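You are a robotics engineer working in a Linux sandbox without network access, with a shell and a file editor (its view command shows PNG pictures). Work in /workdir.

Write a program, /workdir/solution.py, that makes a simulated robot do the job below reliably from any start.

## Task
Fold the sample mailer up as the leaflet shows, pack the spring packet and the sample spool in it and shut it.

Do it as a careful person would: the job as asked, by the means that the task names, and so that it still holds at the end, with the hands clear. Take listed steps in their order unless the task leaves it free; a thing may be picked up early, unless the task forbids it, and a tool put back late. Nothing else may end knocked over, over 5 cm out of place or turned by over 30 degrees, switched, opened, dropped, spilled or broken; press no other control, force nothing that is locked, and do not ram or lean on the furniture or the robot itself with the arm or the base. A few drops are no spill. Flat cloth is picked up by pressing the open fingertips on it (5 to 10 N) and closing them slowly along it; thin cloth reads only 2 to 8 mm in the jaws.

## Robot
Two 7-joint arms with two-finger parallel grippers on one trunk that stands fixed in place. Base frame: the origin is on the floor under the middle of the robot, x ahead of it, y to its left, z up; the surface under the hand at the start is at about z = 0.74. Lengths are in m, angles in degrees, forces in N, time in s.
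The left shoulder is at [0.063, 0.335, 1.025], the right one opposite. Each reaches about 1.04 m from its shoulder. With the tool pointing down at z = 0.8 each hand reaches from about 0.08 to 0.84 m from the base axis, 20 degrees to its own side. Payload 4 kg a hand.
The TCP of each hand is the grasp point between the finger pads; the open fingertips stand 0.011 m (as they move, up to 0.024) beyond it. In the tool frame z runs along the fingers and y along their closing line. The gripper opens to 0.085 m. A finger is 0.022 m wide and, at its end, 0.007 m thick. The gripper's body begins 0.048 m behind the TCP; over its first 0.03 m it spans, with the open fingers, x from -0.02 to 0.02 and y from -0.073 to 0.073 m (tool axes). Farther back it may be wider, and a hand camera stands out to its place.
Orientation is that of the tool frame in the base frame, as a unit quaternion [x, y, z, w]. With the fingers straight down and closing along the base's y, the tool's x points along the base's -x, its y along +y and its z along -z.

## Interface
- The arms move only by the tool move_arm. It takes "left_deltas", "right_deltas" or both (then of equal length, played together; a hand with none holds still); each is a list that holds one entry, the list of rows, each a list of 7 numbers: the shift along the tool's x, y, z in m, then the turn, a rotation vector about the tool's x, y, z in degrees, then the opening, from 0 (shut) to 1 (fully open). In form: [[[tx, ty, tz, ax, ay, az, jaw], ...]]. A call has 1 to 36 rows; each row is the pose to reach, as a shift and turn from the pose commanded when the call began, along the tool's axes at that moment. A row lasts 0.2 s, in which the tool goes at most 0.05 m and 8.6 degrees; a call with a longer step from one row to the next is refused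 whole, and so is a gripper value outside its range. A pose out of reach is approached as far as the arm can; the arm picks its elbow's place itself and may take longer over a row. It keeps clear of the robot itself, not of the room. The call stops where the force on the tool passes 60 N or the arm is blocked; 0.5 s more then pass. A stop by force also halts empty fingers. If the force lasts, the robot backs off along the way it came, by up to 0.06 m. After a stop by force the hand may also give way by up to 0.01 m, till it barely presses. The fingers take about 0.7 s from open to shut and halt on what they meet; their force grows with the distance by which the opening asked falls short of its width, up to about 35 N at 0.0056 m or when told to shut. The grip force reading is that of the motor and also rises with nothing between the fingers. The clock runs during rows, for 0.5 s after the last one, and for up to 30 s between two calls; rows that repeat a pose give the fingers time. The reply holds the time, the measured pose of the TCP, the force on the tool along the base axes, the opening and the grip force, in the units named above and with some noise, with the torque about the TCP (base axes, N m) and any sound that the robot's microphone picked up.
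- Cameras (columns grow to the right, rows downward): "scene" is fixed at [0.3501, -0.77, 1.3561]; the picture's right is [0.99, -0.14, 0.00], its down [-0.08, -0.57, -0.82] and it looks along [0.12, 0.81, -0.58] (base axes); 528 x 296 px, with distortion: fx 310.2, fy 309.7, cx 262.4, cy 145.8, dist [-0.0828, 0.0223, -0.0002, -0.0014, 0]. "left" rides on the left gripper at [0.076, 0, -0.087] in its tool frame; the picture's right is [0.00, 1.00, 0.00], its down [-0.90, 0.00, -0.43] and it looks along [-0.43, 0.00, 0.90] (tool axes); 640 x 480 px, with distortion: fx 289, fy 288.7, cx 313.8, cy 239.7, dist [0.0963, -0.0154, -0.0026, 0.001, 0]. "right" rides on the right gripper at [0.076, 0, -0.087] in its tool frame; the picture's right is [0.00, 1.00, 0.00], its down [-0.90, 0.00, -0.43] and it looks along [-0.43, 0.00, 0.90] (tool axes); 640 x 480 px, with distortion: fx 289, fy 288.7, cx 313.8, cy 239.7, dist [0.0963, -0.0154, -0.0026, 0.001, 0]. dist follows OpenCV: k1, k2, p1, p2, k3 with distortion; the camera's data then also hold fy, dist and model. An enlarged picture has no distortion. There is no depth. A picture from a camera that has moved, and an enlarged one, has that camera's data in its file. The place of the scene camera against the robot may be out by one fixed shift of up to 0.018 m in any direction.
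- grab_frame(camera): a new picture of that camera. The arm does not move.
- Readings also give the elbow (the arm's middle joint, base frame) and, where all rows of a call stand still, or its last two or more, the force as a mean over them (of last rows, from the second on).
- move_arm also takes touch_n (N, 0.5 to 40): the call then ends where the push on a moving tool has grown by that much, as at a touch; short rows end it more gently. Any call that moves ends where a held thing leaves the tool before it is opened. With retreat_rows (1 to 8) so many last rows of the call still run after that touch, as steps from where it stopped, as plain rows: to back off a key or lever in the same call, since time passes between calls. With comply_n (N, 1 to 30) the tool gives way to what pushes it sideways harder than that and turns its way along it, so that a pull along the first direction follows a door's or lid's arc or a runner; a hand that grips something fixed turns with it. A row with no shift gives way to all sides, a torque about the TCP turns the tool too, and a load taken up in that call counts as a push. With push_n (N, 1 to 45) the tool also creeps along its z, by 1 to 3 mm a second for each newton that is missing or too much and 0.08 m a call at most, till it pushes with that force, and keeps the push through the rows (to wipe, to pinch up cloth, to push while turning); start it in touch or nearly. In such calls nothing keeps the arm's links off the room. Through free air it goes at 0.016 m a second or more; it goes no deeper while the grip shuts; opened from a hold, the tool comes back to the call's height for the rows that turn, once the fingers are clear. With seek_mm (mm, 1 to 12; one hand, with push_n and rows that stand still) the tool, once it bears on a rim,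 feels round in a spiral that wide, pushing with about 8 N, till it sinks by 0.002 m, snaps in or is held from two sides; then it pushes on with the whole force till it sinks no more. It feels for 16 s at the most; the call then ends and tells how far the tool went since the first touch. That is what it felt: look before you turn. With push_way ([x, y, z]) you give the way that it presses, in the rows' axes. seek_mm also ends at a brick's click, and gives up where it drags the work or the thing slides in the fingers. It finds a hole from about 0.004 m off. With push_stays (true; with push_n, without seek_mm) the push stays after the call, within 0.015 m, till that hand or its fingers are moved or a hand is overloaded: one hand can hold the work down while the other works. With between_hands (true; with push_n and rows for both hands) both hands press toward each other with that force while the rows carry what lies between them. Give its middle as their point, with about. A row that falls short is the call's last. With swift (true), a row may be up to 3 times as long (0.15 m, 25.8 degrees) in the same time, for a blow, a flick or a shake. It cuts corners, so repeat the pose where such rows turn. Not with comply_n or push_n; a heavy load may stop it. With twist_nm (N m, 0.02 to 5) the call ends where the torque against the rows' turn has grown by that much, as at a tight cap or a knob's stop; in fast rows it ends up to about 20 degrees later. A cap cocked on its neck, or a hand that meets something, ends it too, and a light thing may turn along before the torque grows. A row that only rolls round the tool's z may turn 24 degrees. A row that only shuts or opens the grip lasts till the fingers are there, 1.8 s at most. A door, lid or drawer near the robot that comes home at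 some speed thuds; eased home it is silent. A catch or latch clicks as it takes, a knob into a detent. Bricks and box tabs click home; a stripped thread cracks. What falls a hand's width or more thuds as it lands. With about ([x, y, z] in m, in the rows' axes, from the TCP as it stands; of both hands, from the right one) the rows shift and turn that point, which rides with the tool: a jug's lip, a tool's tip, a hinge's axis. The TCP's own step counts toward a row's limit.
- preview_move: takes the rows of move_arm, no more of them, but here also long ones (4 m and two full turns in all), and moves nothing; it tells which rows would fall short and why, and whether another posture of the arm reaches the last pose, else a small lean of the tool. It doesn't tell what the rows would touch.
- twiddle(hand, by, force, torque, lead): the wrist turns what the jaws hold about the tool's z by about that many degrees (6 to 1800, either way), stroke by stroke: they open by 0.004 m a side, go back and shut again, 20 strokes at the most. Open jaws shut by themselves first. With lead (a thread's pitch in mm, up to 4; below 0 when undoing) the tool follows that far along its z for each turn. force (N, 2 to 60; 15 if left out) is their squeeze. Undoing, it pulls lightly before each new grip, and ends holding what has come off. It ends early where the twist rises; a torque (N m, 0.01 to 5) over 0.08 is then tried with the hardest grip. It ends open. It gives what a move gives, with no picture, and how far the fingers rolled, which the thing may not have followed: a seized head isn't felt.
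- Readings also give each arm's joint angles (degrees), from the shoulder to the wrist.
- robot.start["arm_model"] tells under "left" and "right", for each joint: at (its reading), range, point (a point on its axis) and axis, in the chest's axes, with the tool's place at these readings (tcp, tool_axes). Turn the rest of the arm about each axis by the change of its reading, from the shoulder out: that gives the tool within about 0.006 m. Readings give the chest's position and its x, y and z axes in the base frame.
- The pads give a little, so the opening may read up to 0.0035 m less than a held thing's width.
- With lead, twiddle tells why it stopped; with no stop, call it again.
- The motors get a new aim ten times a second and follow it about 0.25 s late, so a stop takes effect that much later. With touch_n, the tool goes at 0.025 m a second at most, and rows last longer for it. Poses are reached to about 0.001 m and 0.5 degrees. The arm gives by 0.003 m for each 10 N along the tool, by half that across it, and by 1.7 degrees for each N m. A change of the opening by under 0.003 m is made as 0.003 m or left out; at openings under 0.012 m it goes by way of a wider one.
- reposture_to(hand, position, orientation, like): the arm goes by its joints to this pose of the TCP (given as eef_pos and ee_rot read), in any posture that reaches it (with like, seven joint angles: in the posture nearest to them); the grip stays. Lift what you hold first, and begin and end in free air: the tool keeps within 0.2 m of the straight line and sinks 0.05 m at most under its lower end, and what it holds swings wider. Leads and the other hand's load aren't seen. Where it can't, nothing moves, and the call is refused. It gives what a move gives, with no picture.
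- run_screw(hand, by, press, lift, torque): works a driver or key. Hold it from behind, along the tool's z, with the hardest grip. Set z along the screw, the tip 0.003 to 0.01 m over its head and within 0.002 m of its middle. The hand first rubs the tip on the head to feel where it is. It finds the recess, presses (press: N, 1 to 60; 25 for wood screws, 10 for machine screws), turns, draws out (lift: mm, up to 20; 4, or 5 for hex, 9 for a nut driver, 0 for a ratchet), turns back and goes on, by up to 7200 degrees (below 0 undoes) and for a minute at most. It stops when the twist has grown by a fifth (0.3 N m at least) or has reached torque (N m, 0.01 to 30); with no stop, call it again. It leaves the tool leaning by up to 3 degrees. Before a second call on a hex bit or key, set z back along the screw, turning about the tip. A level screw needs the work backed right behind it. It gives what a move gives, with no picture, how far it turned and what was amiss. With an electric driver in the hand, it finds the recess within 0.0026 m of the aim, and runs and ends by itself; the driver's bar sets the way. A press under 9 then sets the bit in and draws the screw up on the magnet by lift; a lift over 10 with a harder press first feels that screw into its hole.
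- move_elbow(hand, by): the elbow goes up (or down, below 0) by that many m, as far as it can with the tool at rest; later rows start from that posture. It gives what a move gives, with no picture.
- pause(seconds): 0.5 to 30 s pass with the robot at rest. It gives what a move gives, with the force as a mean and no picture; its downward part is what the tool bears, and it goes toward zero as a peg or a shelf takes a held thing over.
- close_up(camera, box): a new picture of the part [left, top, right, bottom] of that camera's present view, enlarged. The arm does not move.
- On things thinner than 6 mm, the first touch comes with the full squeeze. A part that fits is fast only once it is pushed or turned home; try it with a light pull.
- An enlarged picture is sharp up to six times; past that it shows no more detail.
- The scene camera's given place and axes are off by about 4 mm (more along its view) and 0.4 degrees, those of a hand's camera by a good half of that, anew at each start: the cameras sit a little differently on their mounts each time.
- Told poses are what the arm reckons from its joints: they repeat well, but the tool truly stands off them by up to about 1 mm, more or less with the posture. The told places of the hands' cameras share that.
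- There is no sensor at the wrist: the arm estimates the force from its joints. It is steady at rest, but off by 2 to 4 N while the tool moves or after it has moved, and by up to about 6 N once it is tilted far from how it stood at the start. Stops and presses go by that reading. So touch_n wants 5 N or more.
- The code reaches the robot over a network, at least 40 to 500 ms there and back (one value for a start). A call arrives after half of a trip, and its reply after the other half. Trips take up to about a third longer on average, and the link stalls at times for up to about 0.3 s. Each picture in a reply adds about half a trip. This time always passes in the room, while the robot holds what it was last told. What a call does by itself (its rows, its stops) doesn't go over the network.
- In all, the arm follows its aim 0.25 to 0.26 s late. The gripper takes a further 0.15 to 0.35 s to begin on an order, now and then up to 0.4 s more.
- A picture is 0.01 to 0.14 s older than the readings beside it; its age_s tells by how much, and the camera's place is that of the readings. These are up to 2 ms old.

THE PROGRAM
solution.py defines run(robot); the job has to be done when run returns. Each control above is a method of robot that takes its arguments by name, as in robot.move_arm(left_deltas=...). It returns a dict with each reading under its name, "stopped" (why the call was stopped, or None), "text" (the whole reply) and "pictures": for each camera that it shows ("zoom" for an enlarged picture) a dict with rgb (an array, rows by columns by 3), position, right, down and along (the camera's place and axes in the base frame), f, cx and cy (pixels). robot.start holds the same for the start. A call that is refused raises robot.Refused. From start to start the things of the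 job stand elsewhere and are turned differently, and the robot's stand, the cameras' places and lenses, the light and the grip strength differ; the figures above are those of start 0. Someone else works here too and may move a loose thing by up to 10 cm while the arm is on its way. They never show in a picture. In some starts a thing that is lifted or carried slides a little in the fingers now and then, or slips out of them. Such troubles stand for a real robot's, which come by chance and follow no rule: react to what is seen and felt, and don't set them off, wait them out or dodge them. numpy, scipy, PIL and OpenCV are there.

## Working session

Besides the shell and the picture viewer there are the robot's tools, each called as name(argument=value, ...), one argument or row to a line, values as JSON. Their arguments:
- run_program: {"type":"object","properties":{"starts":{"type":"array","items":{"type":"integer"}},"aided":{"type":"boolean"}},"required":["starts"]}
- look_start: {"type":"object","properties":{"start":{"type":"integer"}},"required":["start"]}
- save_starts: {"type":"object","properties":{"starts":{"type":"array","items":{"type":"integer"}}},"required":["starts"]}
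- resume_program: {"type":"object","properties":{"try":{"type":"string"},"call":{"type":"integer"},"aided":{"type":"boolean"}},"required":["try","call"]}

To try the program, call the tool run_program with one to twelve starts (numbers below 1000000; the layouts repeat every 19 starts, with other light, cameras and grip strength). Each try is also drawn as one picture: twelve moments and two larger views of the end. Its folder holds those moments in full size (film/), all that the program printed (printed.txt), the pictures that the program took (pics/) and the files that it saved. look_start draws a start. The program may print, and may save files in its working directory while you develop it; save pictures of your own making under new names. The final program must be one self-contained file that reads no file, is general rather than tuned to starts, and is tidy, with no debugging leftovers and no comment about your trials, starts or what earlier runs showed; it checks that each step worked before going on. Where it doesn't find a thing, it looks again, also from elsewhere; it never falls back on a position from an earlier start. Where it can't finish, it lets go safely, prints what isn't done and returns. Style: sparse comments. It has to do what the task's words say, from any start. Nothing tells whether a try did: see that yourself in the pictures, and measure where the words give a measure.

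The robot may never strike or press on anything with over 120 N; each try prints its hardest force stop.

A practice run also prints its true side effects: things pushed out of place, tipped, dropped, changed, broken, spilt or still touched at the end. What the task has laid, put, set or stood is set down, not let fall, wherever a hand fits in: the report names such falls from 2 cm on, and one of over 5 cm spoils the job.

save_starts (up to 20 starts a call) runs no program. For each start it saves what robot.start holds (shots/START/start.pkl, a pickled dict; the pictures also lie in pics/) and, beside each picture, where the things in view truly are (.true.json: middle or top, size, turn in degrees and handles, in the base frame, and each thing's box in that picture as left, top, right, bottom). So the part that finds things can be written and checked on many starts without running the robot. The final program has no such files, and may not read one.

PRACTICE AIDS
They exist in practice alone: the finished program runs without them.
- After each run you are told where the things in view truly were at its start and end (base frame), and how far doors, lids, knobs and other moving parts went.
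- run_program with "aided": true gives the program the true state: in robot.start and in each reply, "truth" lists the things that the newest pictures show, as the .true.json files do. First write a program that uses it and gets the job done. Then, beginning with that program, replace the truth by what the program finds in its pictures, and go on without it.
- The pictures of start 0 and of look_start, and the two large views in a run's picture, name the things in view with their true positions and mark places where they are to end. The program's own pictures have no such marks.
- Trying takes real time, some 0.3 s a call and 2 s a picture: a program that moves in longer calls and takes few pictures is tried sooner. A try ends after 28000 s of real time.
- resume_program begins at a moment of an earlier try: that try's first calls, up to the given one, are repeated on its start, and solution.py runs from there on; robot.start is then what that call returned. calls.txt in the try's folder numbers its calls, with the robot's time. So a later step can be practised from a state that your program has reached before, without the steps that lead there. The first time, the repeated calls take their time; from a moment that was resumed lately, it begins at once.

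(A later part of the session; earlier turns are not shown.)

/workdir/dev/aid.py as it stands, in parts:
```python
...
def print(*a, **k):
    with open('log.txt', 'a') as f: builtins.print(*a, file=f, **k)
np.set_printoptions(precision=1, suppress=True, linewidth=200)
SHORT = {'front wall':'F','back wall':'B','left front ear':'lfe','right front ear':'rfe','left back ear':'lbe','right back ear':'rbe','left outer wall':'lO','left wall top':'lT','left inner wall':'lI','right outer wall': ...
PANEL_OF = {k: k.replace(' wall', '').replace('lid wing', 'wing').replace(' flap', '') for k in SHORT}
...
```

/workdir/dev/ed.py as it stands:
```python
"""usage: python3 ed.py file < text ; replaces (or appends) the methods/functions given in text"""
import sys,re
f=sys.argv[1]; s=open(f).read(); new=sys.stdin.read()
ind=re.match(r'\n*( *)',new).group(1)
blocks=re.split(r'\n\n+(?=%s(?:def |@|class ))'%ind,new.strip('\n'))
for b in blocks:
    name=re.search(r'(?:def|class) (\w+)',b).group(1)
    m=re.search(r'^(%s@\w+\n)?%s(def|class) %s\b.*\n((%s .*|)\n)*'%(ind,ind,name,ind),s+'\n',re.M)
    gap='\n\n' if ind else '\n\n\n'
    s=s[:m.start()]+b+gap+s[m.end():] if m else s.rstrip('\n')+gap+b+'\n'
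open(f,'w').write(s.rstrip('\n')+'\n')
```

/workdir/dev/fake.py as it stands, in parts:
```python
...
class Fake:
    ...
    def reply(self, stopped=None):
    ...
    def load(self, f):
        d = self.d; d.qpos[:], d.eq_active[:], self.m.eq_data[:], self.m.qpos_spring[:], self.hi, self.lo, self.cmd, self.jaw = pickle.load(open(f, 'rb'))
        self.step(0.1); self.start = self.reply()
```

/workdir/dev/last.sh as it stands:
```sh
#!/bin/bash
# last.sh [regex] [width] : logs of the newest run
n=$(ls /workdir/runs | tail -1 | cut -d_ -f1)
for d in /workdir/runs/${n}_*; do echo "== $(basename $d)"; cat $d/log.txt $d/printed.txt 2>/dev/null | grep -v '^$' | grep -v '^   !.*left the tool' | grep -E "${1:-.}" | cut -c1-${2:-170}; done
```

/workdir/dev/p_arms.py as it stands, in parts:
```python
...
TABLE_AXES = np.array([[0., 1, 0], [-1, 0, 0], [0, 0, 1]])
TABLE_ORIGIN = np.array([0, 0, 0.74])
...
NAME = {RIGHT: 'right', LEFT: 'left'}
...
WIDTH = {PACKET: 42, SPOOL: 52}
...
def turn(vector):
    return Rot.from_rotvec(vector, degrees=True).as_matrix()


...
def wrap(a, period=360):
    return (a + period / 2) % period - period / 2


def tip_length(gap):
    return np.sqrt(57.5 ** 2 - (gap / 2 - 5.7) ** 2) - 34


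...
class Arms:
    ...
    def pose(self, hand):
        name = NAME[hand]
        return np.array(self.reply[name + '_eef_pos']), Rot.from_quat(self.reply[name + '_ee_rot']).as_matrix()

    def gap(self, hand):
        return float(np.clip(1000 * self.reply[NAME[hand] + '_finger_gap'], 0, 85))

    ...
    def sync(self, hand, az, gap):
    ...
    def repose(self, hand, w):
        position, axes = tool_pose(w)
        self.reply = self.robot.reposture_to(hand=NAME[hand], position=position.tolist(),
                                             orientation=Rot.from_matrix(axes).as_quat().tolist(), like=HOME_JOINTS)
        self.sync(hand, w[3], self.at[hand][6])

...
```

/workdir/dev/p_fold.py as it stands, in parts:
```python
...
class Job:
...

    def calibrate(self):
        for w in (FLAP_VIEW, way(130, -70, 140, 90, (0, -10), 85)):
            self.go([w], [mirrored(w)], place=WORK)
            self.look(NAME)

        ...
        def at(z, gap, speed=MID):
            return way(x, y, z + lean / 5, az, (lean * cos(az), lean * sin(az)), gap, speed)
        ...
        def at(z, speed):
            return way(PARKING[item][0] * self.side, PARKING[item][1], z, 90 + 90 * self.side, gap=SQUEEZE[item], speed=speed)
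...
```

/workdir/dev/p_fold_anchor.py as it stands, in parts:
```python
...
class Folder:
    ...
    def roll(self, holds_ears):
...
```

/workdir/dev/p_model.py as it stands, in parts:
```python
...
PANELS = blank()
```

resume_program(
  try="042_start33",
  call=42,
  aided=true,
)

```text
start 33: the program ran to its end; ended at 117 s after 16 calls; force stops 0; side effects: none; picture: runs/043_start33/film.png
truly, at the start (base frame, m): sample mailer middle [0.425, -0.017, 0.741], turned -141.0 degrees; spring packet middle [0.355, -0.345, 0.749], turned -41.0 degrees; sample mailer inside top [0.428, -0.02, 0.743], turned -141.0 degrees; sample spool middle [0.527, 0.179, 0.749], turned -70.0 degrees; sample mailer left front ear middle [0.46, 0.123, 0.741], turned to -0.0 degrees (shut 90.0, open 0.0); sample mailer left inner wall middle [0.576, 0.105, 0.741], turned to 0.0 degrees (shut 90.0, open 0.0); sample mailer left wall top middle [0.55, 0.083, 0.741], turned to 0.0 degrees (shut 90.0, open 0.0); sample mailer left outer wall middle [0.523, 0.062, 0.741], turned to -0.0 degrees (shut 90.0, open 0.0); sample mailer front wall middle [0.37, 0.051, 0.741], turned to 0.0 degrees (shut 90.0, open 0.0); sample mailer right lid wing middle [0.454, -0.219, 0.741], turned to 0.0 degrees (shut 90.0, open 0.0); sample mailer left back ear middle [0.569, -0.012, 0.741], turned to 0.0 degrees (shut 90.0, open 0.0); sample mailer tuck flap middle [0.587, -0.217, 0.741], turned to -0.0 degrees (shut 90.0, open 0.0); sample mailer lid middle [0.535, -0.153, 0.741], turned to -0.0 degrees (shut 90.0, open 0.0); sample mailer right back ear middle [0.391, -0.157, 0.741], turned to 0.0 degrees (shut 90.0, open 0.0); sample mailer back wall middle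 [0.481, -0.086, 0.741], turned to -0.0 degrees (shut 90.0, open 0.0); sample mailer left lid wing middle [0.617, -0.087, 0.741], turned to 0.0 degrees (shut 90.0, open 0.0)
truly, at the end (base frame, m): sample mailer middle [0.435, 0.045, 0.742], turned -180.0 degrees; spring packet middle [0.541, -0.45, 0.749], turned -90.0 degrees; sample mailer inside top [0.435, 0.041, 0.743], turned -180.0 degrees; sample spool middle [0.439, 0.449, 0.749], turned -101.0 degrees; sample mailer lid middle [0.436, -0.129, 0.742], turned to 0.0 degrees (shut 90.0, open 0.0); sample mailer front wall middle [0.435, 0.133, 0.742], turned to 0.0 degrees (shut 90.0, open 0.0); sample mailer tuck flap middle [0.436, -0.212, 0.742], turned to 0.0 degrees (shut 90.0, open 0.0); sample mailer back wall middle [0.436, -0.043, 0.742], turned to -0.0 degrees (shut 90.0, open 0.0); sample mailer right lid wing middle [0.331, -0.13, 0.742], turned to 0.0 degrees (shut 90.0, open 0.0); sample mailer left lid wing middle [0.541, -0.129, 0.742], turned to 0.0 degrees (shut 90.0, open 0.0); sample mailer left front ear middle [0.55, 0.132, 0.742], turned to 0.0 degrees (shut 90.0, open 0.0); sample mailer right front ear middle [0.32, 0.131, 0.742], turned to 0.0 degrees (shut 90.0, open 0.0); sample mailer right back ear middle [0.321, -0.042, 0.742], turned to 0.0 degrees (shut 90.0, open 0.0); sample mailer left back ear middle [0.551, -0.041, 0.742], turned to 0.0 degrees (shut 90.0, open 0.0); sample mailer left outer wall middle [0.56, 0.046, 0.742], turned to 0.0 degrees (shut 90.0, open 0.0); sample mailer right outer wall middle [0.31, 0.045, 0.742], turned to -0.0 degrees (shut 90.0, open 0.0)
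truly, parts that move: sample mailer left front ear turns from 90 (shut) to 0 (open) degrees: -0 at the start, -0 to -0 on the way, 0 at the end; sample mailer left inner wall turns from 90 (shut) to 0 (open) degrees: 0 at the start, 0 to 0 on the way, 0 at the end; sample mailer left wall top turns from 90 (shut) to 0 (open) degrees: 0 at the start, 0 to 0 on the way, 0 at the end; sample mailer left outer wall turns from 90 (shut) to 0 (open) degrees: -0 at the start, -0 to -0 on the way, 0 at the end; sample mailer front wall turns from 90 (shut) to 0 (open) degrees: 0 at the start, 0 to 0 on the way, 0 at the end; sample mailer right lid wing turns from 90 (shut) to 0 (open) degrees: 0 at the start, 0 to 0 on the way, 0 at the end; sample mailer left back ear turns from 90 (shut) to 0 (open) degrees: 0 at the start, 0 to 0 on the way, 0 at the end; sample mailer tuck flap turns from 90 (shut) to 0 (open) degrees: -0 at the start, -0 to -0 on the way, 0 at the end
```

```bash
cd /workdir/dev; ./last.sh . 260
```

```text
== 043_start33
[-107.9, -37.0, -96.0, 88.5, -36.9, 87.6, -78.2] [-140.5  435.8  280.6  180.3   -0.2   -0.    85.    40. ]
92.4 [64.6, 21.2, 53.9, 91.3, -17.5, 76.4, -98.6] [-140.7  435.9  280.5  180.2    0.    -0.2   85.    40. ] time: 92.4
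left_eef_pos: [0.4359, 0.1407, 1.0307]
left_ee_rot: [0.706, 0.708, 0.001, 0.001]
left_wrist_force: [0.1, 2.2, 0.0]
left_torque: [-0.21, 0.17, 0.07]
left_finger_gap: 0.0852
left_gripper_force: 0.1
left_joint angles: [64.6, 21.2, 53.9, 91.3, -17.5, 76.4, -98.6]
left_elbow: [0.1339, 0.1919, 
95.8 [60.9, 10.5, 35.9, 92.1, 1.4, 64.2, -26.8] [13.3, 11.1, -22.2, 90.9, 14.8, 65.4, -39.1]
100.3 [65.1, 21.2, 54.4, 91.5, -17.7, 76.4, -98.3] [22.3, 16.7, -6.0, 89.9, 1.9, 73.5, -118.7]
111.5 [77.9, 32.6, 65.5, 115.7, -38.2, 45.4, 7.4] [50.3, 21.6, 24.0, 114.9, -7.0, 36.4, -23.3]
116.3 [77.7, 41.1, 93.7, 91.7, -41.0, 91.2, -73.9] [58.4, 19.1, 43.8, 91.1, -13.6, 75.3, -102.9]
```

```bash
cd /workdir/dev; python3 ed.py p_arms.py <<'E'
    def unwind(self, hand):
        """An upper arm that has tipped backward or inward leaves too little room for later moves."""
        if self.reply[NAME[hand] + '_joint angles'][1] < 0:
            self.repose(hand, self.at[hand])
        if self.reply[NAME[hand] + '_joint angles'][2] > 40:
            self.reply = self.robot.move_elbow(hand=NAME[hand], by=0.15)
            self.sync(hand, self.at[hand][3], self.at[hand][6])
E
cat > data.py <<'E'
import pickle,glob,sys,time
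for f in ('p_arms','p_model'): exec(open(f+'.py').read())
np.set_printoptions(precision=1, suppress=True, linewidth=220)
SHORT = {'front wall':'F','back wall':'B','left front ear':'lfe','right front ear':'rfe','left back ear':'lbe','right back ear':'rbe','left outer wall':'lO','left wall top':'lT','left inner wall':'lI','right outer wall':'rO','right wall top':'rT','right inner wall':'rI','lid':'L','left lid wing':'lW','right lid wing':'rW','tuck flap':'K'}
PANEL_OF = {k: k.replace(' wall', '').replace('lid wing', 'wing').replace(' flap', '') for k in SHORT}
ABBR = {PANEL_OF[k]: v for k, v in SHORT.items()}
def looks(run):
    out=[]; ang=dict.fromkeys(PANELS,0.); items={}
    for f in sorted(glob.glob(f'/workdir/runs/{run.replace("_","_start")}/look_*.pkl')):
        d=pickle.load(open(f,'rb')); th=d['truth']; d['seen']=set()
        for k,v in PANEL_OF.items():
            if 'sample mailer '+k in th: ang[v]=th['sample mailer '+k]['now']; d['seen'].add(v)
        for n in ('left','right'):
            if n+' outer' not in d['seen'] and n+' inner' in d['seen']:
                ang[n+' outer']=89.6 if ang[n+' inner']>70 else np.degrees(np.arcsin(np.clip((1000*th[f'sample mailer {n} inner wall']['centre'][2]-741.4)/100,-1,1))); d['seen'].add(n+' outer')
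        for n in WIDTH:
            if n in th: items[n]=np.array([-1000*th[n]['centre'][1],1000*th[n]['centre'][0],th[n]['yaw']+90])
        d['true']=dict(ang); d['true_items']=dict(items); d['id']=f'{run}:{int(f[-6:-4])}'; out.append(d)
    return out
RUNS=[r.split('/')[-1].replace('start','') for r in sorted(glob.glob('/workdir/runs/04[12]_*'))]
E
python3 - <<'E'
exec(open('data.py').read())
ims=[]
for run in RUNS:
    L=looks(run); d=[d for d in L if d['kind']=='survey_across'][0]
    s=''
    for p in d['pics']:
        im=cv2.GaussianBlur(p['rgb'].astype(np.float32),(0,0),1)+4; rb=np.log(im[...,0]/im[...,2]); rg=np.log(im[...,0]/im[...,1])
        t=np.median(rb); c=rb>t+0.3
        s+=f" | table {t:.2f} rg {np.median(rg):.2f} v {np.median(im[50:150,200:440,1]):.0f} card {np.percentile(rb[c],5):.2f} {np.median(rb[c]):.2f} {np.percentile(rb[c],90):.2f} rg {np.median(rg[c]):.2f}"
    print(run,s)
    if run in ('042_19','042_23','042_26'):
        for d in ([d for d in L if d['kind']=='view'][1],[d for d in L if d['kind']=='survey_sides'][2]):
            p=d['pics'][0]; im=cv2.GaussianBlur(p['rgb'].astype(np.float32),(0,0),0.7)+4; rb=np.log(im[...,0]/im[...,2])
            ims+= [p['rgb'][:360,80:560,::-1],cv2.applyColorMap(np.clip((rb[:360,80:560]+0.4)*170,0,255).astype(np.uint8),cv2.COLORMAP_TURBO)]
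cv2.imwrite('/tmp/a.png',cv2.resize(np.vstack([np.hstack(ims[i:i+4]) for i in (0,4,8)]),None,fx=.8,fy=.8,interpolation=cv2.INTER_AREA))
E
```

```text
041_17  | table -0.07 rg -0.03 v 127 card 0.34 0.43 0.45 rg 0.17 | table -0.15 rg -0.09 v 135 card 0.29 0.34 0.37 rg 0.10
041_2  | table -0.04 rg -0.03 v 138 card 0.34 0.43 0.45 rg 0.15 | table -0.04 rg -0.03 v 151 card 0.31 0.44 0.46 rg 0.15
041_5  | table 0.07 rg -0.02 v 148 card 0.48 0.54 0.57 rg 0.16 | table 0.10 rg 0.02 v 130 card 0.52 0.57 0.60 rg 0.20
041_9  | table 0.07 rg 0.01 v 187 card 0.46 0.54 0.57 rg 0.18 | table -0.02 rg -0.04 v 120 card 0.40 0.46 0.51 rg 0.15
042_19  | table -0.01 rg 0.00 v 106 card 0.40 0.45 0.48 rg 0.18 | table -0.06 rg -0.02 v 127 card 0.35 0.41 0.45 rg 0.16
042_22  | table 0.10 rg 0.06 v 164 card 0.50 0.56 0.59 rg 0.23 | table 0.09 rg 0.05 v 102 card 0.49 0.56 0.59 rg 0.24
042_23  | table -0.02 rg 0.01 v 111 card 0.36 0.46 0.49 rg 0.18 | table 0.04 rg 0.03 v 139 card 0.43 0.50 0.52 rg 0.20
042_26  | table 0.12 rg 0.07 v 95 card 0.53 0.60 0.71 rg 0.25 | table -0.01 rg -0.01 v 127 card 0.39 0.47 0.50 rg 0.17
042_29  | table -0.10 rg -0.05 v 109 card 0.29 0.39 0.41 rg 0.15 | table -0.10 rg -0.05 v 146 card 0.31 0.37 0.39 rg 0.13
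042_33  | table -0.02 rg 0.01 v 102 card 0.39 0.45 0.48 rg 0.19 | table -0.10 rg -0.05 v 112 card 0.32 0.38 0.40 rg 0.14
```

View /tmp/a.png

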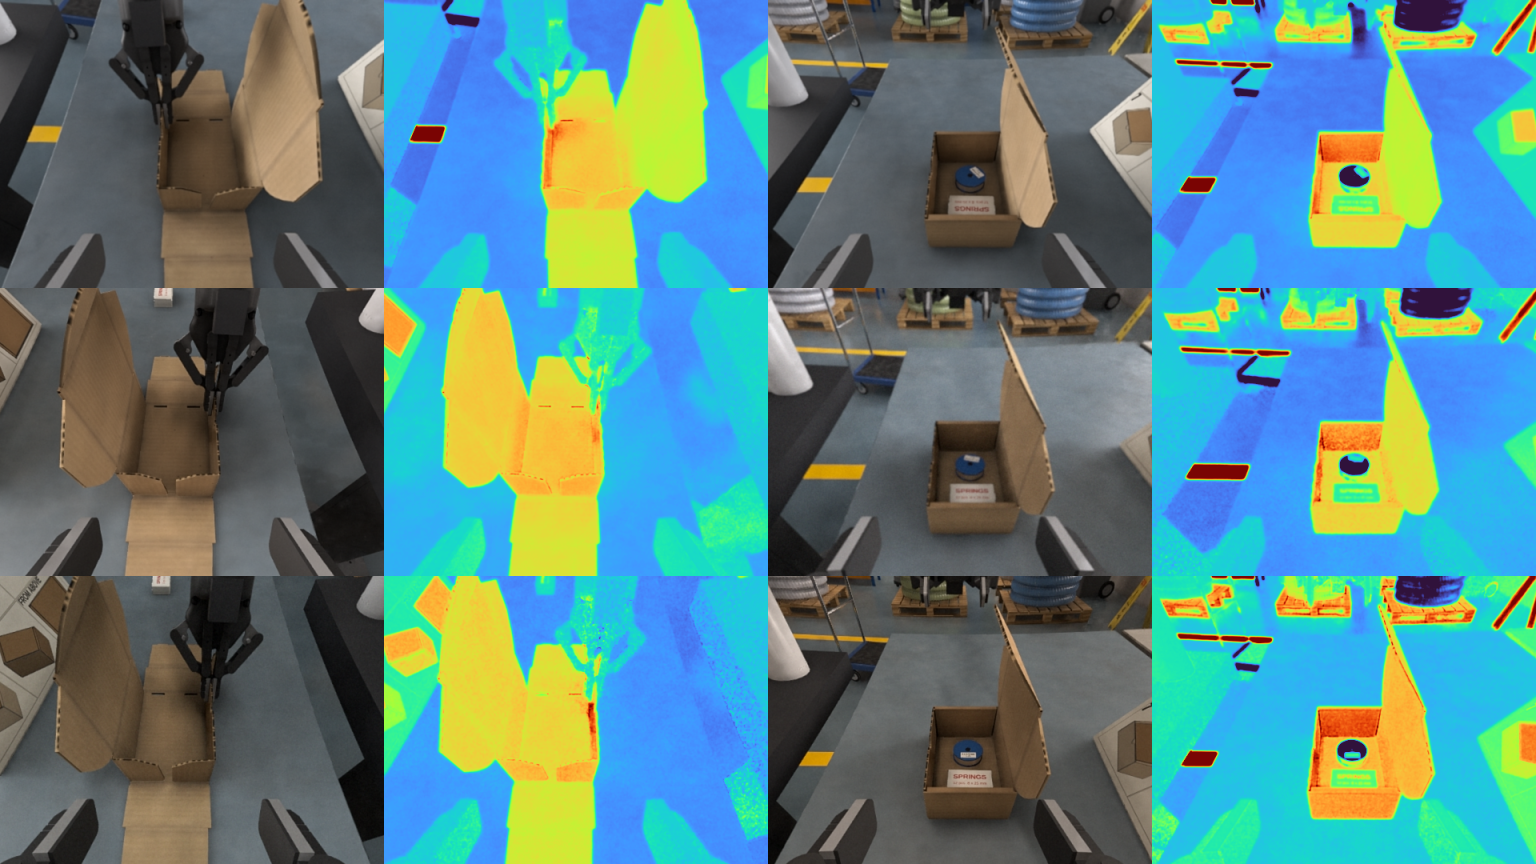

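```bash
cd /workdir/dev; cat > p_eyes.py <<'E'


def outline_samples(step=4):
    """Points along all panels' outlines: the panel's number, the point and the outline's direction there."""
    rows = []
    for number, (*_, outline) in enumerate(PANELS.values()):
        corners = np.c_[outline, np.zeros(len(outline))]
        for a, b in zip(corners, np.roll(corners, -1, 0)):
            length = np.linalg.norm(b - a)
            count = int(length / step)
            rows += [(number, a + (b - a) * (k + 0.5) / count, (b - a) / length) for k in range(count)]
    return map(np.array, zip(*rows))


OWNER, POINTS, TANGENTS = outline_samples()


class Shape:
    """The mailer in a place (x, y, turn) with its creases at given angles."""

    def __init__(self, place, angles):
        poses = {None: (turn([0, 0, place[2]]), np.array([*place[:2], 1.4]))}
        bends = turn([[angles[name] * axis[0], angles[name] * axis[1], 0] for name, (_, _, axis, _) in PANELS.items()])
        for bend, (name, (parent, crease, _, _)) in zip(bends, PANELS.items()):
            axes, origin = poses[parent]
            poses[name] = axes @ bend, origin + axes @ (np.eye(3) - bend)[:, :2] @ crease
        self.axes, self.origins = map(np.array, zip(*(poses[name] for name in PANELS)))

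    def turned(self, vectors, which=slice(None)):
        return np.einsum('nij,nj->ni', self.axes[OWNER[which]], vectors[which])

    def points(self, which=slice(None)):
        return self.turned(POINTS, which) + self.origins[OWNER[which]]

    def outlines(self):
        return [origin + outline @ axes[:, :2].T for (*_, outline), axes, origin in zip(PANELS.values(), self.axes, self.origins)]


def gripper_hulls(position, axes, gap):
    def slab(x, y0, y1, z):
        return [(s * x, y, z) for s in (1, -1) for y in (y0, y1)]
    half, tip = gap / 2, tip_length(gap)
    pad = slab(12, half - 1, half + 9, tip + 1) + slab(13, half - 1, half + 15, tip - 40)
    links = slab(15, half - 3, half + 20, tip - 38) + slab(19, half - 3, half + 32, tip - 62) + slab(21, 0, 66, -100)
    body = slab(38, -42, 42, -75) + slab(48, -48, 48, -300)
    return [position + np.array(part) * [1, side, 1] @ axes.T for part in (pad, links) for side in (1, -1)], position + np.array(body) @ axes.T


def sample(image, pixels, outside=0):
    flat = pixels.reshape(len(pixels), -1, 2).astype(np.float32)
    return cv2.remap(image, flat, None, cv2.INTER_LINEAR, borderValue=outside).reshape(pixels.shape[:-1] + image.shape[2:])


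class Picture:
    """A hand camera's picture without distortion. Its tint is 0 on the table and about 0.6 on the card."""

    def __init__(self, shot, hand, mount, table_tint, hulls):
        self.hand, self.mount = hand, mount
        self.position = TABLE_AXES.T @ (np.array(shot['position']) - TABLE_ORIGIN) * 1000
        self.axes = np.array([shot['right'], shot['down'], shot['along']]) @ TABLE_AXES
        self.focus, self.centre = np.array([shot['f'], shot.get('fy', shot['f'])]), np.array([shot['cx'], shot['cy']])
        lens = np.r_[np.c_[np.diag(self.focus), self.centre], [[0, 0, 1]]]
        rgb = np.asarray(shot['rgb'], np.float32)
        maps = cv2.initUndistortRectifyMap(lens, np.array(shot.get('dist', np.zeros(5))), None, lens, rgb.shape[1::-1], cv2.CV_32FC1)
        self.log = np.log(cv2.GaussianBlur(cv2.remap(rgb, *maps, cv2.INTER_LINEAR, borderMode=cv2.BORDER_REPLICATE), (0, 0), 0.6) + 4)
        self.clear = (cv2.remap(np.ones(rgb.shape[:2], np.float32), *maps, cv2.INTER_LINEAR) > 0.99).astype(np.float32)
        for hull in hulls:
            if self.depth(hull).min() > 5:
                cv2.fillConvexPoly(self.clear, cv2.convexHull(self.project(hull).round().astype(np.int32)), 0)
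        tint = self.log[..., 0] - self.log[..., 2]
        self.table_tint = np.percentile(tint[self.clear > 0], 25) if table_tint is None else table_tint
        self.tint = tint - np.float32(self.table_tint)
        card = (self.tint > 0.38) & (self.tint < 1.2)
        self.evidence = np.where(card, 1, -0.1 - 0.9 * self.clear)
        away = cv2.distanceTransform(np.uint8(~card), cv2.DIST_L2, 3) / 20
        self.remoteness = np.minimum(away, 0.3 + 0.7 * self.clear)
        grey = self.log.mean(2)
        self.slope = np.dstack([cv2.Sobel(grey, -1, 1, 0, scale=1 / 8), cv2.Sobel(grey, -1, 0, 1, scale=1 / 8)])

    def depth(self, points):
        return (points - self.position) @ self.axes[2]

    def project(self, points):
        seen = ((points - self.position) @ self.axes.T - self.mount[:3]) @ turn(self.mount[3:])
        return self.centre + self.focus * seen[..., :2] / np.maximum(seen[..., 2:], 5)

    def silhouette(self, shape):
        mask = np.zeros(self.tint.shape, np.uint8)
        for outline in shape.outlines():
            if self.depth(outline).min() > 5:
                cv2.fillPoly(mask, [(16 * self.project(outline)).round().astype(np.int32)], 1, shift=4)
        return mask

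    def normals(self, shape, which=slice(None)):
        points = shape.points(which)
        pixels = self.project(points)
        along = self.project(points + shape.turned(TANGENTS, which)) - pixels
        length = np.linalg.norm(along, axis=1) + 1e-9
        return pixels, along[:, ::-1] * [1, -1] / length[:, None], length

    def agreement(self, shape, panel):
        """How well the shape covers the card, and how sharp the picture is along one panel's outline."""
        pixels, normals, length = self.normals(shape, OWNER == list(PANELS).index(panel))
        sharp = np.max([abs((sample(self.slope, pixels + k * normals) * normals).sum(1)) for k in (-1.5, 0, 1.5)], 0)
        return self.evidence[self.silhouette(shape) > 0].sum() + 250 * (np.minimum(sharp, 0.1) - 0.03) @ length

    def edges(self, shape, reach):
        """Where the card really ends near the shape's rim: samples, outward normals, pixels, and how many were sought."""
        pixels, normals, length = self.normals(shape)
        mask = self.silhouette(shape).astype(np.float32)
        covered = [np.mean([sample(mask, pixels + s * k * normals, 0.5) for k in (2, 3, 4)], 0) for s in (-1, 1)]
        normals *= np.sign(covered[0] - covered[1])[:, None]
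        which = np.flatnonzero((abs(covered[0] - covered[1]) > 0.95) & (sample(mask, pixels + 1.3 * normals) < 0.5) & (length > 0.3)
                               & (sample(self.clear, pixels) > 0.5) & (self.depth(shape.points()) > 30))
        if not len(which):
            return which, normals[which], pixels[which], 0
        offsets = np.arange(-reach - 3, reach + 3.1, 0.25)
        profile = sample(np.clip(self.tint, 0, 0.7), pixels[which, None] + offsets[:, None] * normals[which, None])
        fall = profile[:, 8:-16] - profile[:, 16:-8]
        fall *= (profile[:, :-24] > 0.42) & (profile[:, 24:] < 0.36)
        best = fall.argmax(1)
        found = (fall.max(1) > 0.1) & (best > 0) & (best < fall.shape[1] - 1)
        return which[found], normals[which][found], (pixels[which] + offsets[12 + best, None] * normals[which])[found], len(which)

    def misfit(self, shape, which, normals, pixels):
        points = shape.points(which)
        middle, face = self.project(points), self.project(points + THICK * shape.axes[OWNER[which], :, 2])
        return ((middle - pixels) * normals).sum(1) + abs(((face - middle) * normals).sum(1)) + BIAS


THICK, BIAS = 1.4, 0


def search_place(pictures, place, angles, span, turn_span):
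    points = Shape((0, 0, 0), angles).points(slice(None, None, 9))
    for reach, step in (([span, span, turn_span], [20, 20, 10]), ([24, 24, 12], [4, 4, 2])):
        x, y, turns = (c + np.arange(-r, r + 1, s) for c, r, s in zip(place, reach, step))
        shifts = np.stack(np.meshgrid(x, y, 0), -1).reshape(-1, 1, 3)
        cost = np.array([sum(sample(p.remoteness, p.project(points @ turn([0, 0, -a]) + shifts), 0.3).mean(1) for p in pictures)
                         for a in turns])
        a, k = np.unravel_index(cost.argmin(), cost.shape)
        place = np.array([*shifts[k, 0, :2], wrap(turns[a])])
    return place


def search_angles(pictures, place, angles, panels):
    angles = dict(angles)
    for panel in tuple(panels) * 2:
        def score(angle):
            shape = Shape(place, {**angles, panel: angle})
            return sum(p.agreement(shape, panel) for p in pictures)
        angles[panel] = max(np.arange(-30. if 'ear' in panel else 0., 93 if panel == 'lid' else 106, 3), key=score)
    return angles


def refine(pictures, place, angles, panels=(), mounts=()):
    """Fits the place, the creases that are free to spring and any camera mounts to the card's rim."""
    free = [name for name in PANELS if name in panels or angles[name] not in (0, 90)]
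    prior = np.r_[place, [angles[name] for name in free], [0] * 6 * len(mounts)]
    spread = np.r_[10, 10, 5, [2.5] * len(free), [1, 1, 1, 0.1, 0.1, 0.1] * len(mounts)]

    def unpack(x):
        for mount, values in zip(mounts, x[3 + len(free):].reshape(-1, 6)):
            mount[:] = values
        return x[:3], {**angles, **dict(zip(free, x[3:]))}

    def residuals(x):
        shape = Shape(*unpack(x))
        misfit = np.concatenate([p.misfit(shape, *e[:3]) for p, e in zip(pictures, edges)])
        return np.r_[misfit / (1 + (4 * misfit / reach) ** 2) ** 0.4, (x - prior) / spread]
    x = prior
    for reach in (14, 7, 4, 3):
        shape = Shape(*unpack(x))
        edges = [p.edges(shape, reach) for p in pictures]
        x = least_squares(residuals, x, method='lm', x_scale=spread, xtol=1e-4, ftol=1e-3).x
    return unpack(x)


def match(pictures, place, angles, reach=2.5):
    """The share of the mailer's visible rim that the pictures show where it should be."""
    edges = [p.edges(Shape(place, angles), reach) for p in pictures]
    return sum(len(e[0]) for e in edges) / max(20, sum(e[3] for e in edges))
E
cat > v1.py <<'E'
exec(open('data.py').read()); exec(open('p_eyes.py').read())
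class R: pass
def pics(d,mounts,tints):
    r=R(); r.start=d['reply']; A=Arms(r); out=[]
    H={h:gripper_hulls(TABLE_AXES.T@(A.pose(h)[0]-TABLE_ORIGIN)*1000,TABLE_AXES.T@A.pose(h)[1],A.gap(h)) for h in NAME}
    for h,s in zip(d['hands'],d['pics']):
        p=Picture(s,h,mounts[h],tints.get(h),H[h][0]+H[-h][0]+[H[-h][1]]); tints[h]=p.table_tint; out.append(p)
    return out
def draw(p,place,angles,tag='',reach=3):
    im=np.clip(np.exp(p.log)[:,:,::-1]*(0.6+0.4*p.clear[...,None])+(1-p.clear[...,None])*[40,0,40],0,255).astype(np.uint8).copy(); S=Shape(place,angles)
    for o in S.outlines():
        if p.depth(o).min()>5: cv2.polylines(im,[(16*p.project(o)).astype(np.int32)],True,(0,0,255),1,cv2.LINE_AA,4)
    for q in p.edges(S,reach)[2]: cv2.circle(im,tuple((16*q).astype(int).tolist()),16,(0,255,0),-1,8,4)
    cv2.putText(im,tag,(4,16),0,0.6,(0,255,255),1); return im
def sheet(ims,cols,sc,f='/tmp/a.png'):
    ims=list(ims)
    while len(ims)%cols: ims.append(ims[0]*0)
    cv2.imwrite(f,cv2.resize(np.vstack([np.hstack(ims[i:i+cols]) for i in range(0,len(ims),cols)]),None,fx=sc,fy=sc,interpolation=cv2.INTER_AREA))
def err(a,b): e=np.array(a)-b; e[2]=wrap(e[2]); return e
FLAT=dict.fromkeys(PANELS,0.)
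def calibrated(L):
    mounts={h:np.zeros(6) for h in NAME}; tints={}; pics(L[0],mounts,tints)
    i=[d['kind'] for d in L].index('calibrate'); P=[p for d in L[i:i+3] for p in pics(d,mounts,tints)]
    pl,_=refine(P,L[i]['place']+[2,-2,0.5],FLAT,(),list(mounts.values()))
    return mounts,tints,P,pl,L[i]['place']
E
cat > v2.py <<'E'
exec(open('v1.py').read())
for run in RUNS:
    L=looks(run); mounts={h:np.zeros(6) for h in NAME}; tints={}
    t=time.time(); P=pics(L[0],mounts,tints); pl=search_place(P,np.array([0,500,0]),FLAT,240,180); t1=time.time(); pl2,_=refine(P,pl,FLAT); t2=time.time()
    s=f"{run} global {err(pl,L[0]['place'])} fine {err(pl2,L[0]['place'])} m {match(P,pl2,FLAT):.2f}"
    mounts,tints,P,pl,true=calibrated(L)
    print(s,'| cal',err(pl,true),'m %.2f'%match(P,pl,FLAT),mounts[1]*[1,1,1,10,10,10],mounts[-1]*[1,1,1,10,10,10],'t %.1f %.1f %.1f'%(t1-t,t2-t1,time.time()-t2))
sheet([draw(p,pl,FLAT) for p in P],3,0.75)
for run in RUNS[::3]:
    print(run,np.array([pics(d,mounts,{})[0].table_tint*10 for d in looks(run) if d['hands'][0]==1]))
E
python3 v2.py
```

```text
041_17 global [-0.6 -4.1  1.3] fine [ 2.3 -1.7  0.1] m 0.72 | cal [-0.7  1.1 -0.2] m 0.94 [-1.4 -1.2 -0.7  0.7 -1.3  2. ] [ 2.1 -0.3  4.9 -1.8  0.8  0.5] t 0.4 0.0 0.4
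041_2 global [-2.2 -0.8 -1.1] fine [ 1.3  1.8 -0.2] m 0.76 | cal [ 0.2 -0.1 -0.2] m 0.96 [-0.2 -1.   4.2 -1.9 -0.5 -0.1] [ 0.4 -1.3  4.  -0.4 -0.6 -0.2] t 0.4 0.0 0.3
041_5 global [-0.8  2.3  0. ] fine [ 0.5  0.6 -0.1] m 0.65 | cal [ 0. -0.  0.] m 0.88 [ 1.7 -0.6  5.6 -0.4  0.9  2. ] [-1.  -1.5  3.6 -0.2 -2.   1.1] t 0.4 0.0 0.3
041_9 global [1.  1.4 0. ] fine [ 1.4  0.2 -0.2] m 0.74 | cal [ 0.6 -1.4  0.3] m 0.91 [-0.8 -2.3  3.2 -1.   2.2 -2. ] [ 0.3  0.4  5.6 -1.3  0.5 -1.6] t 0.4 0.0 0.3
042_19 global [-3.9  3.1 -0.5] fine [-2.4  4.3 -0.1] m 0.77 | cal [1.7 0.3 0. ] m 0.95 [-1.2 -0.7  7.   1.   1.   0.9] [ 3.6  2.4  0.1 -2.7 -0.4 -1.5] t 0.4 0.0 0.4
042_22 global [-1.6 -1.9 -0.8] fine [-2.7  1.2 -0.2] m 0.77 | cal [ 0.3 -0.2 -0. ] m 0.91 [-0.2  0.3  1.1 -1.4  3.1 -1.3] [ 2.3 -3.   3.   0.2 -0.3  0.8] t 0.4 0.1 0.3
042_23 global [ 2.4 -1.2 -0.4] fine [ 3.9 -1.   0. ] m 0.73 | cal [-0.6 -0.3 -0.4] m 0.93 [-2.3 -0.7 -1.  -0.3  0.6  0.6] [ 3.  -0.3  6.4  0.4 -1.2 -0.2] t 0.3 0.0 0.3
042_26 global [-1.9  2.   0.2] fine [ 1.2  5.1 -0.1] m 0.75 | cal [ 0.   0.3 -0. ] m 0.94 [ 0.2  2.2 -2.  -0.3 -0.  -2.1] [ 4.9  1.8  2.1 -1.7  0.7 -0.9] t 0.3 0.0 0.3
042_29 global [-6.1  3.   0.7] fine [-3.6  0.9 -0. ] m 0.74 | cal [-0.8 -0.4 -0.2] m 0.91 [ 0.1 -2.2  4.5 -0.3  1.6  1.8] [ 2.9  0.5  3.1 -0.7  0.2  0.4] t 0.3 0.0 0.3
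042_33 global [ 2.9 -1.5  0.9] fine [ 1.   0.4 -0. ] m 0.95 | cal [ 1.3 -0.1 -0.1] m 0.96 [-1.3 -1.6  0.5 -0.3  2.3 -0.9] [ 0.7  0.5  0.8 -1.  -1.6  0.8] t 0.4 0.0 0.4
041_17 [-1.7 -1.6 -1.8 -1.7 -1.4 -1.6 -1.6 -1.6 -1.6 -1.6 -1.7 -1.6 -1.5 -1.4 -1.4 -1.4 -1.4 -1.5 -1.6 -1.8 -1.6 -1.6 -1.6 -1.5 -1.5 -1.5 -1.7]
041_9 [-0.5 -0.5 -0.5 -0.5 -0.1 -0.3 -0.1 -0.3 -0.3 -0.3 -0.3 -0.2 -0.2 -0.1 -0.1 -0.1 -0.1 -0.2 -0.2 -0.5 -0.2 -0.2 -0.2 -0.2 -0.2 -0.2 -0.4]
042_23 [-1.2 -1.3 -1.2 -1.4 -1.2 -1.  -1.  -1.  -1.1 -1.1 -1.1 -1.1 -1.  -0.9 -1.  -0.9 -1.  -0.9 -1.  -1.  -1.4 -1.3 -1.  -1.  -1.  -1.  -1.  -1.  -1.1]
042_33 [-1.6 -1.6 -1.5 -1.6 -1.6 -0.6 -1.4 -1.4 -1.4 -1.4 -1.4 -1.4 -1.4 -1.4 -1.3 -1.3 -1.3 -1.3]
```

View /tmp/a.png

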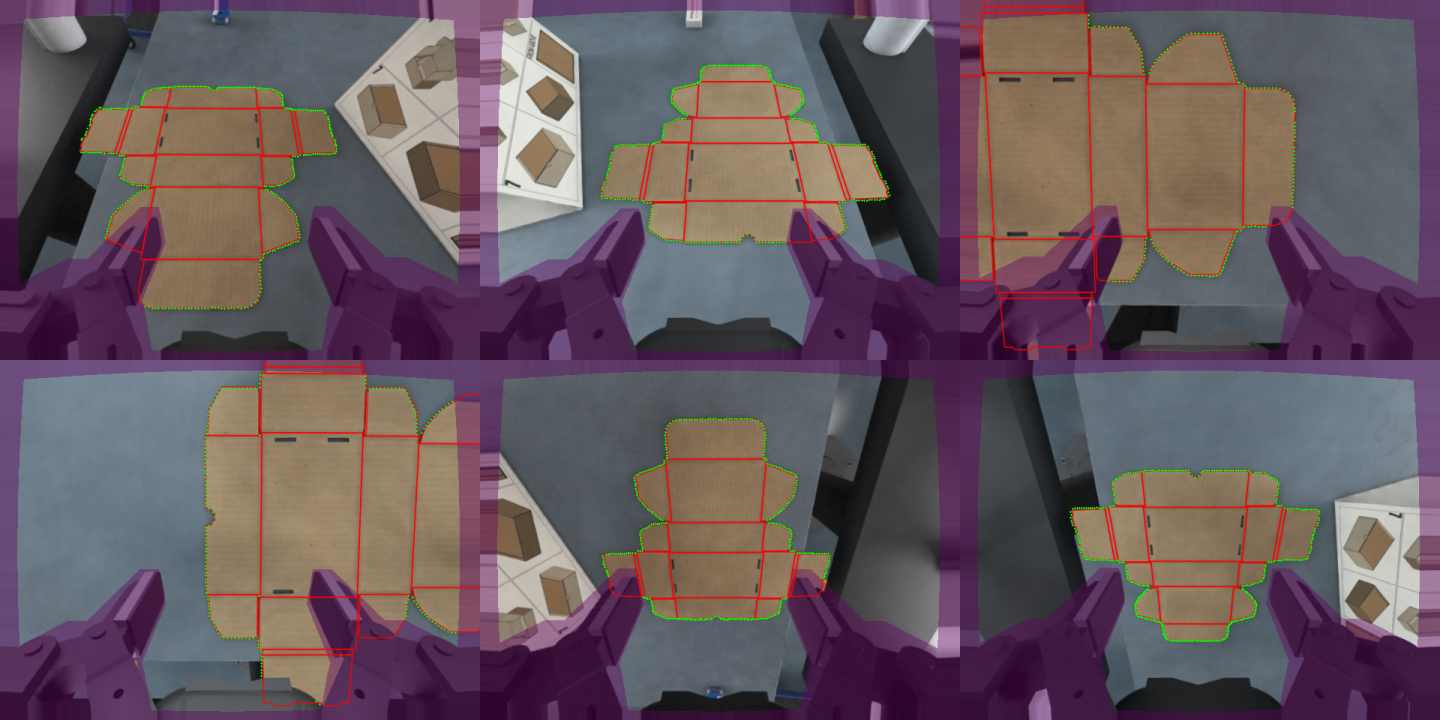

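```bash
cd /workdir/dev
python3 - <<'E'
s=open('p_eyes.py').read()
s=s.replace("+ BIAS","+ self.mount[6]").replace("THICK, BIAS = 1.4, 0","THICK = 1.4").replace("turn(self.mount[3:])","turn(self.mount[3:6])")
s=s.replace("[0] * 6 * len(mounts)","[0] * 7 * len(mounts)").replace("[1, 1, 1, 0.1, 0.1, 0.1] * len","[1, 1, 1, 0.1, 0.1, 0.1, 1] * len").replace("reshape(-1, 6)","reshape(-1, 7)")
s=s.replace("""    body = slab(38, -42, 42, -75) + slab(48, -48, 48, -300)
""","""    body = slab(38, -42, 42, -75) + slab(48, -48, 48, -300)
    palm = slab(20, 0, 22, -62) + slab(30, 0, 30, -90)
""").replace("for part in (pad, links)","for part in (pad, links, palm)")
open('p_eyes.py','w').write(s)
E
sed -i 's/np.zeros(6)/np.zeros(7)/' v1.py v2.py
cat > v3.py <<'E'
exec(open('v1.py').read())
import collections
LL={r:looks(r)[:16] for r in RUNS}
for THICK in (0.7,1.4,2.0):
    E=[];M=[];res=collections.defaultdict(list);al=[]
    for run in RUNS:
        mounts,tints,P,pl,true=calibrated(LL[run]); E.append(err(pl,true)); M+=list(mounts.values()); S=Shape(pl,FLAT)
        for p in P:
            w,n,q,_=p.edges(S,4); m=p.misfit(S,w,n,q); al+=list(m); dep=p.depth(S.points(w))
            for i,mm,dd in zip(w,m,dep):
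                t=np.abs(TANGENTS[i,:2]).round(2); res[(list(PANELS)[OWNER[i]].replace('left ','').replace('right ','').replace('front e','e').replace('back e','e'),*t.tolist(), *(np.round(np.abs(POINTS[i,:2])[t.argmin()]),)*(int(t.min()==0)))].append((-mm*dd/290,*np.abs(POINTS[i,:2])))
    print(THICK,'rms',np.sqrt((np.array(E)**2).mean(0)).round(2).tolist(),'mount mean',np.mean(M,0).round(2).tolist(),'std',np.std(M,0).round(2).tolist(),'mad %.3f'%np.median(np.abs(al)))
    if THICK==1.4:
        print(np.array(E).T)
        for k,v in res.items():
            if len(v)>30: v=np.array(v); print(k[0],k[1:3],len(v),'at',v[:,1:].mean(0),'out %.2f'%np.median(v[:,0]))
E
python3 v3.py
```

```text
0.7 rms [0.83, 0.54, 0.21] mount mean [0.53, -0.35, 1.65, -0.08, 0.04, -0.01, 0.76] std [1.62, 1.37, 2.53, 0.1, 0.11, 0.14, 0.17] mad 0.412
1.4 rms [0.82, 0.52, 0.2] mount mean [0.51, -0.32, 1.43, -0.08, 0.05, -0.01, 0.58] std [1.65, 1.37, 2.51, 0.1, 0.11, 0.14, 0.17] mad 0.410
[[-0.5  0.1 -0.1  1.   1.6  0.3 -0.7  0.  -0.8  1.3]
 [ 1.   0.   0.  -1.2  0.2 -0.2 -0.3  0.4 -0.2 -0.1]
 [-0.3 -0.2  0.   0.3  0.1 -0.  -0.4 -0.  -0.2 -0. ]]
front (1.0, 0.0) 1790 at [ 49.6 119.5] out -0.31
lid (0.0, 1.0) 166 at [ 82.  225.2] out 0.85
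lid (1.0, 0.0) 86 at [ 80.  229.2] out -0.04
tuck (0.0, 1.0) 747 at [ 77.  247.6] out 0.33
tuck (0.34, 0.94) 235 at [ 74.5 273. ] out -0.23
tuck (0.92, 0.39) 253 at [ 64.9 283. ] out -0.74
tuck (1.0, 0.0) 1312 at [ 28.8 286. ] out -0.58
ear (0.71, 0.71) 41 at [140.5  61.5] out -0.58
ear (0.0, 1.0) 1636 at [142.   82.2] out 0.20
ear (1.0, 0.07) 1261 at [104.9 115.9] out 0.12
ear (0.86, 0.5) 1124 at [130. 108.] out 0.19
outer (1.0, 0.0) 565 at [149.3  57.5] out 0.17
outer (0.0, 1.0) 93 at [156.3  55.4] out 0.37
top (1.0, 0.0) 152 at [159.8  53.5] out 0.06
inner (1.0, 0.04) 2068 at [193.1  52.3] out -0.12
inner (0.0, 1.0) 850 at [223.5  20.2] out 0.55
inner (0.0, 1.0) 504 at [226.5  29.6] out -0.16
wing (0.97, 0.24) 139 at [ 95.7 124.4] out -0.91
wing (0.75, 0.66) 648 at [109.  133.5] out -0.81
wing (0.54, 0.84) 701 at [126.4 154.6] out 0.36
wing (0.0, 1.0) 736 at [135.  184.9] out 0.89
wing (0.94, 0.34) 1221 at [108.6 211.5] out 1.20
front (0.29, 0.96) 92 at [  9.  116.2] out -0.91
front (0.86, 0.51) 92 at [  5.5 111.5] out -0.83
front (1.0, 0.0) 46 at [  0. 110.] out -1.13
2.0 rms [0.8, 0.53, 0.2] mount mean [0.5, -0.29, 1.2, -0.08, 0.05, -0.01, 0.43] std [1.69, 1.39, 2.53, 0.09, 0.12, 0.14, 0.18] mad 0.434
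```

```bash
cd /workdir/dev; cat > v4.py <<'E'
exec(open('v1.py').read())
LL={r:looks(r)[:16] for r in RUNS}
for run in RUNS:
    L=LL[run]; s=[]
    for d in L:
        if d['kind'] in('calibrate','survey_across'):
            r=d['reply']; p=d['pics'][0]; Rm=Rot.from_quat(r['right_ee_rot']).as_matrix()
            s.append((1000*np.linalg.norm(np.array(r['right_eef_pos'])+Rm@[0.076,0,-0.087]-p['position']),p['age_s']*10))
    mounts,tints,P,pl,true=calibrated(L); goal=np.array([45*np.sign(true[2]),435,90*np.sign(true[2])])
    print(run,np.array(s[:4]).T.ravel(),'vs truth',err(pl,true).round(2).tolist(),'vs goal',err(pl,goal).round(2).tolist())
# zoomed rectified wing / tuck / notch
mounts,tints,P,pl,true=calibrated(LL['042_33']); ims=[]
for p,(x0,x1,y0,y1) in ((P[2],(40,150,110,300)),(P[2],(-150,-40,110,300)),(P[3],(-55,55,-140,50))):
    X,Y=np.meshgrid(np.arange(x0,x1,.25),np.arange(y1,y0,-.25)); Q=np.dstack([X,Y,X*0+2.8])@turn([0,0,pl[2]]).T+[*pl[:2],0]
    im=np.clip(np.exp(sample(p.log,p.project(Q)))[:,:,::-1]*1.3,0,255).astype(np.uint8).copy()
    for *_,o in PANELS.values(): cv2.polylines(im,[(16*(np.array(o)-[x0,y1])*[4,-4]).astype(np.int32)],True,(0,0,255),1,cv2.LINE_AA,4)
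    ims.append(im)
sheet(ims,3,1)
E
python3 v4.py
```

```text
041_17 [0.8 0.4 0.5 0.9 0.3 0.3 0.2 0.3] vs truth [-0.52, 1.02, -0.25] vs goal [-0.32, 1.02, -0.25]
041_2 [1.  0.8 0.5 1.  0.4 0.2 0.4 0.2] vs truth [0.06, 0.03, -0.22] vs goal [-0.34, -0.17, -0.0]
041_5 [0.5 0.6 0.5 0.6 0.4 0.4 0.2 0.3] vs truth [-0.11, 0.04, 0.02] vs goal [-0.71, -0.56, -0.34]
041_9 [1.  0.4 0.8 0.8 0.5 0.4 0.5 0.3] vs truth [0.99, -1.15, 0.25] vs goal [1.19, -1.55, 0.12]
042_19 [0.9 0.9 0.4 0.5 0.8 0.9 0.7 0.7] vs truth [1.58, 0.24, 0.1] vs goal [1.98, 0.78, 0.29]
042_22 [0.7 0.6 0.7 0.3 0.3 0.2 0.5 0.3] vs truth [0.32, -0.17, -0.05] vs goal [1.03, 0.87, -0.15]
042_23 [0.5 1.  1.  0.7 0.4 0.2 0.3 0.4] vs truth [-0.67, -0.3, -0.44] vs goal [-0.36, -0.6, -0.73]
042_26 [1.2 1.  1.1 1.3 1.  0.8 0.8 0.9] vs truth [0.04, 0.38, -0.0] vs goal [0.75, 0.58, -0.11]
042_29 [0.9 0.4 0.8 0.6 0.3 0.4 0.3 0.4] vs truth [-0.8, -0.16, -0.17] vs goal [-0.39, -1.29, -0.38]
042_33 [0.8 0.6 1.3 0.5 1.1 1.2 1.  1.2] vs truth [1.34, -0.08, -0.02] vs goal [0.93, -0.21, 0.19]
```

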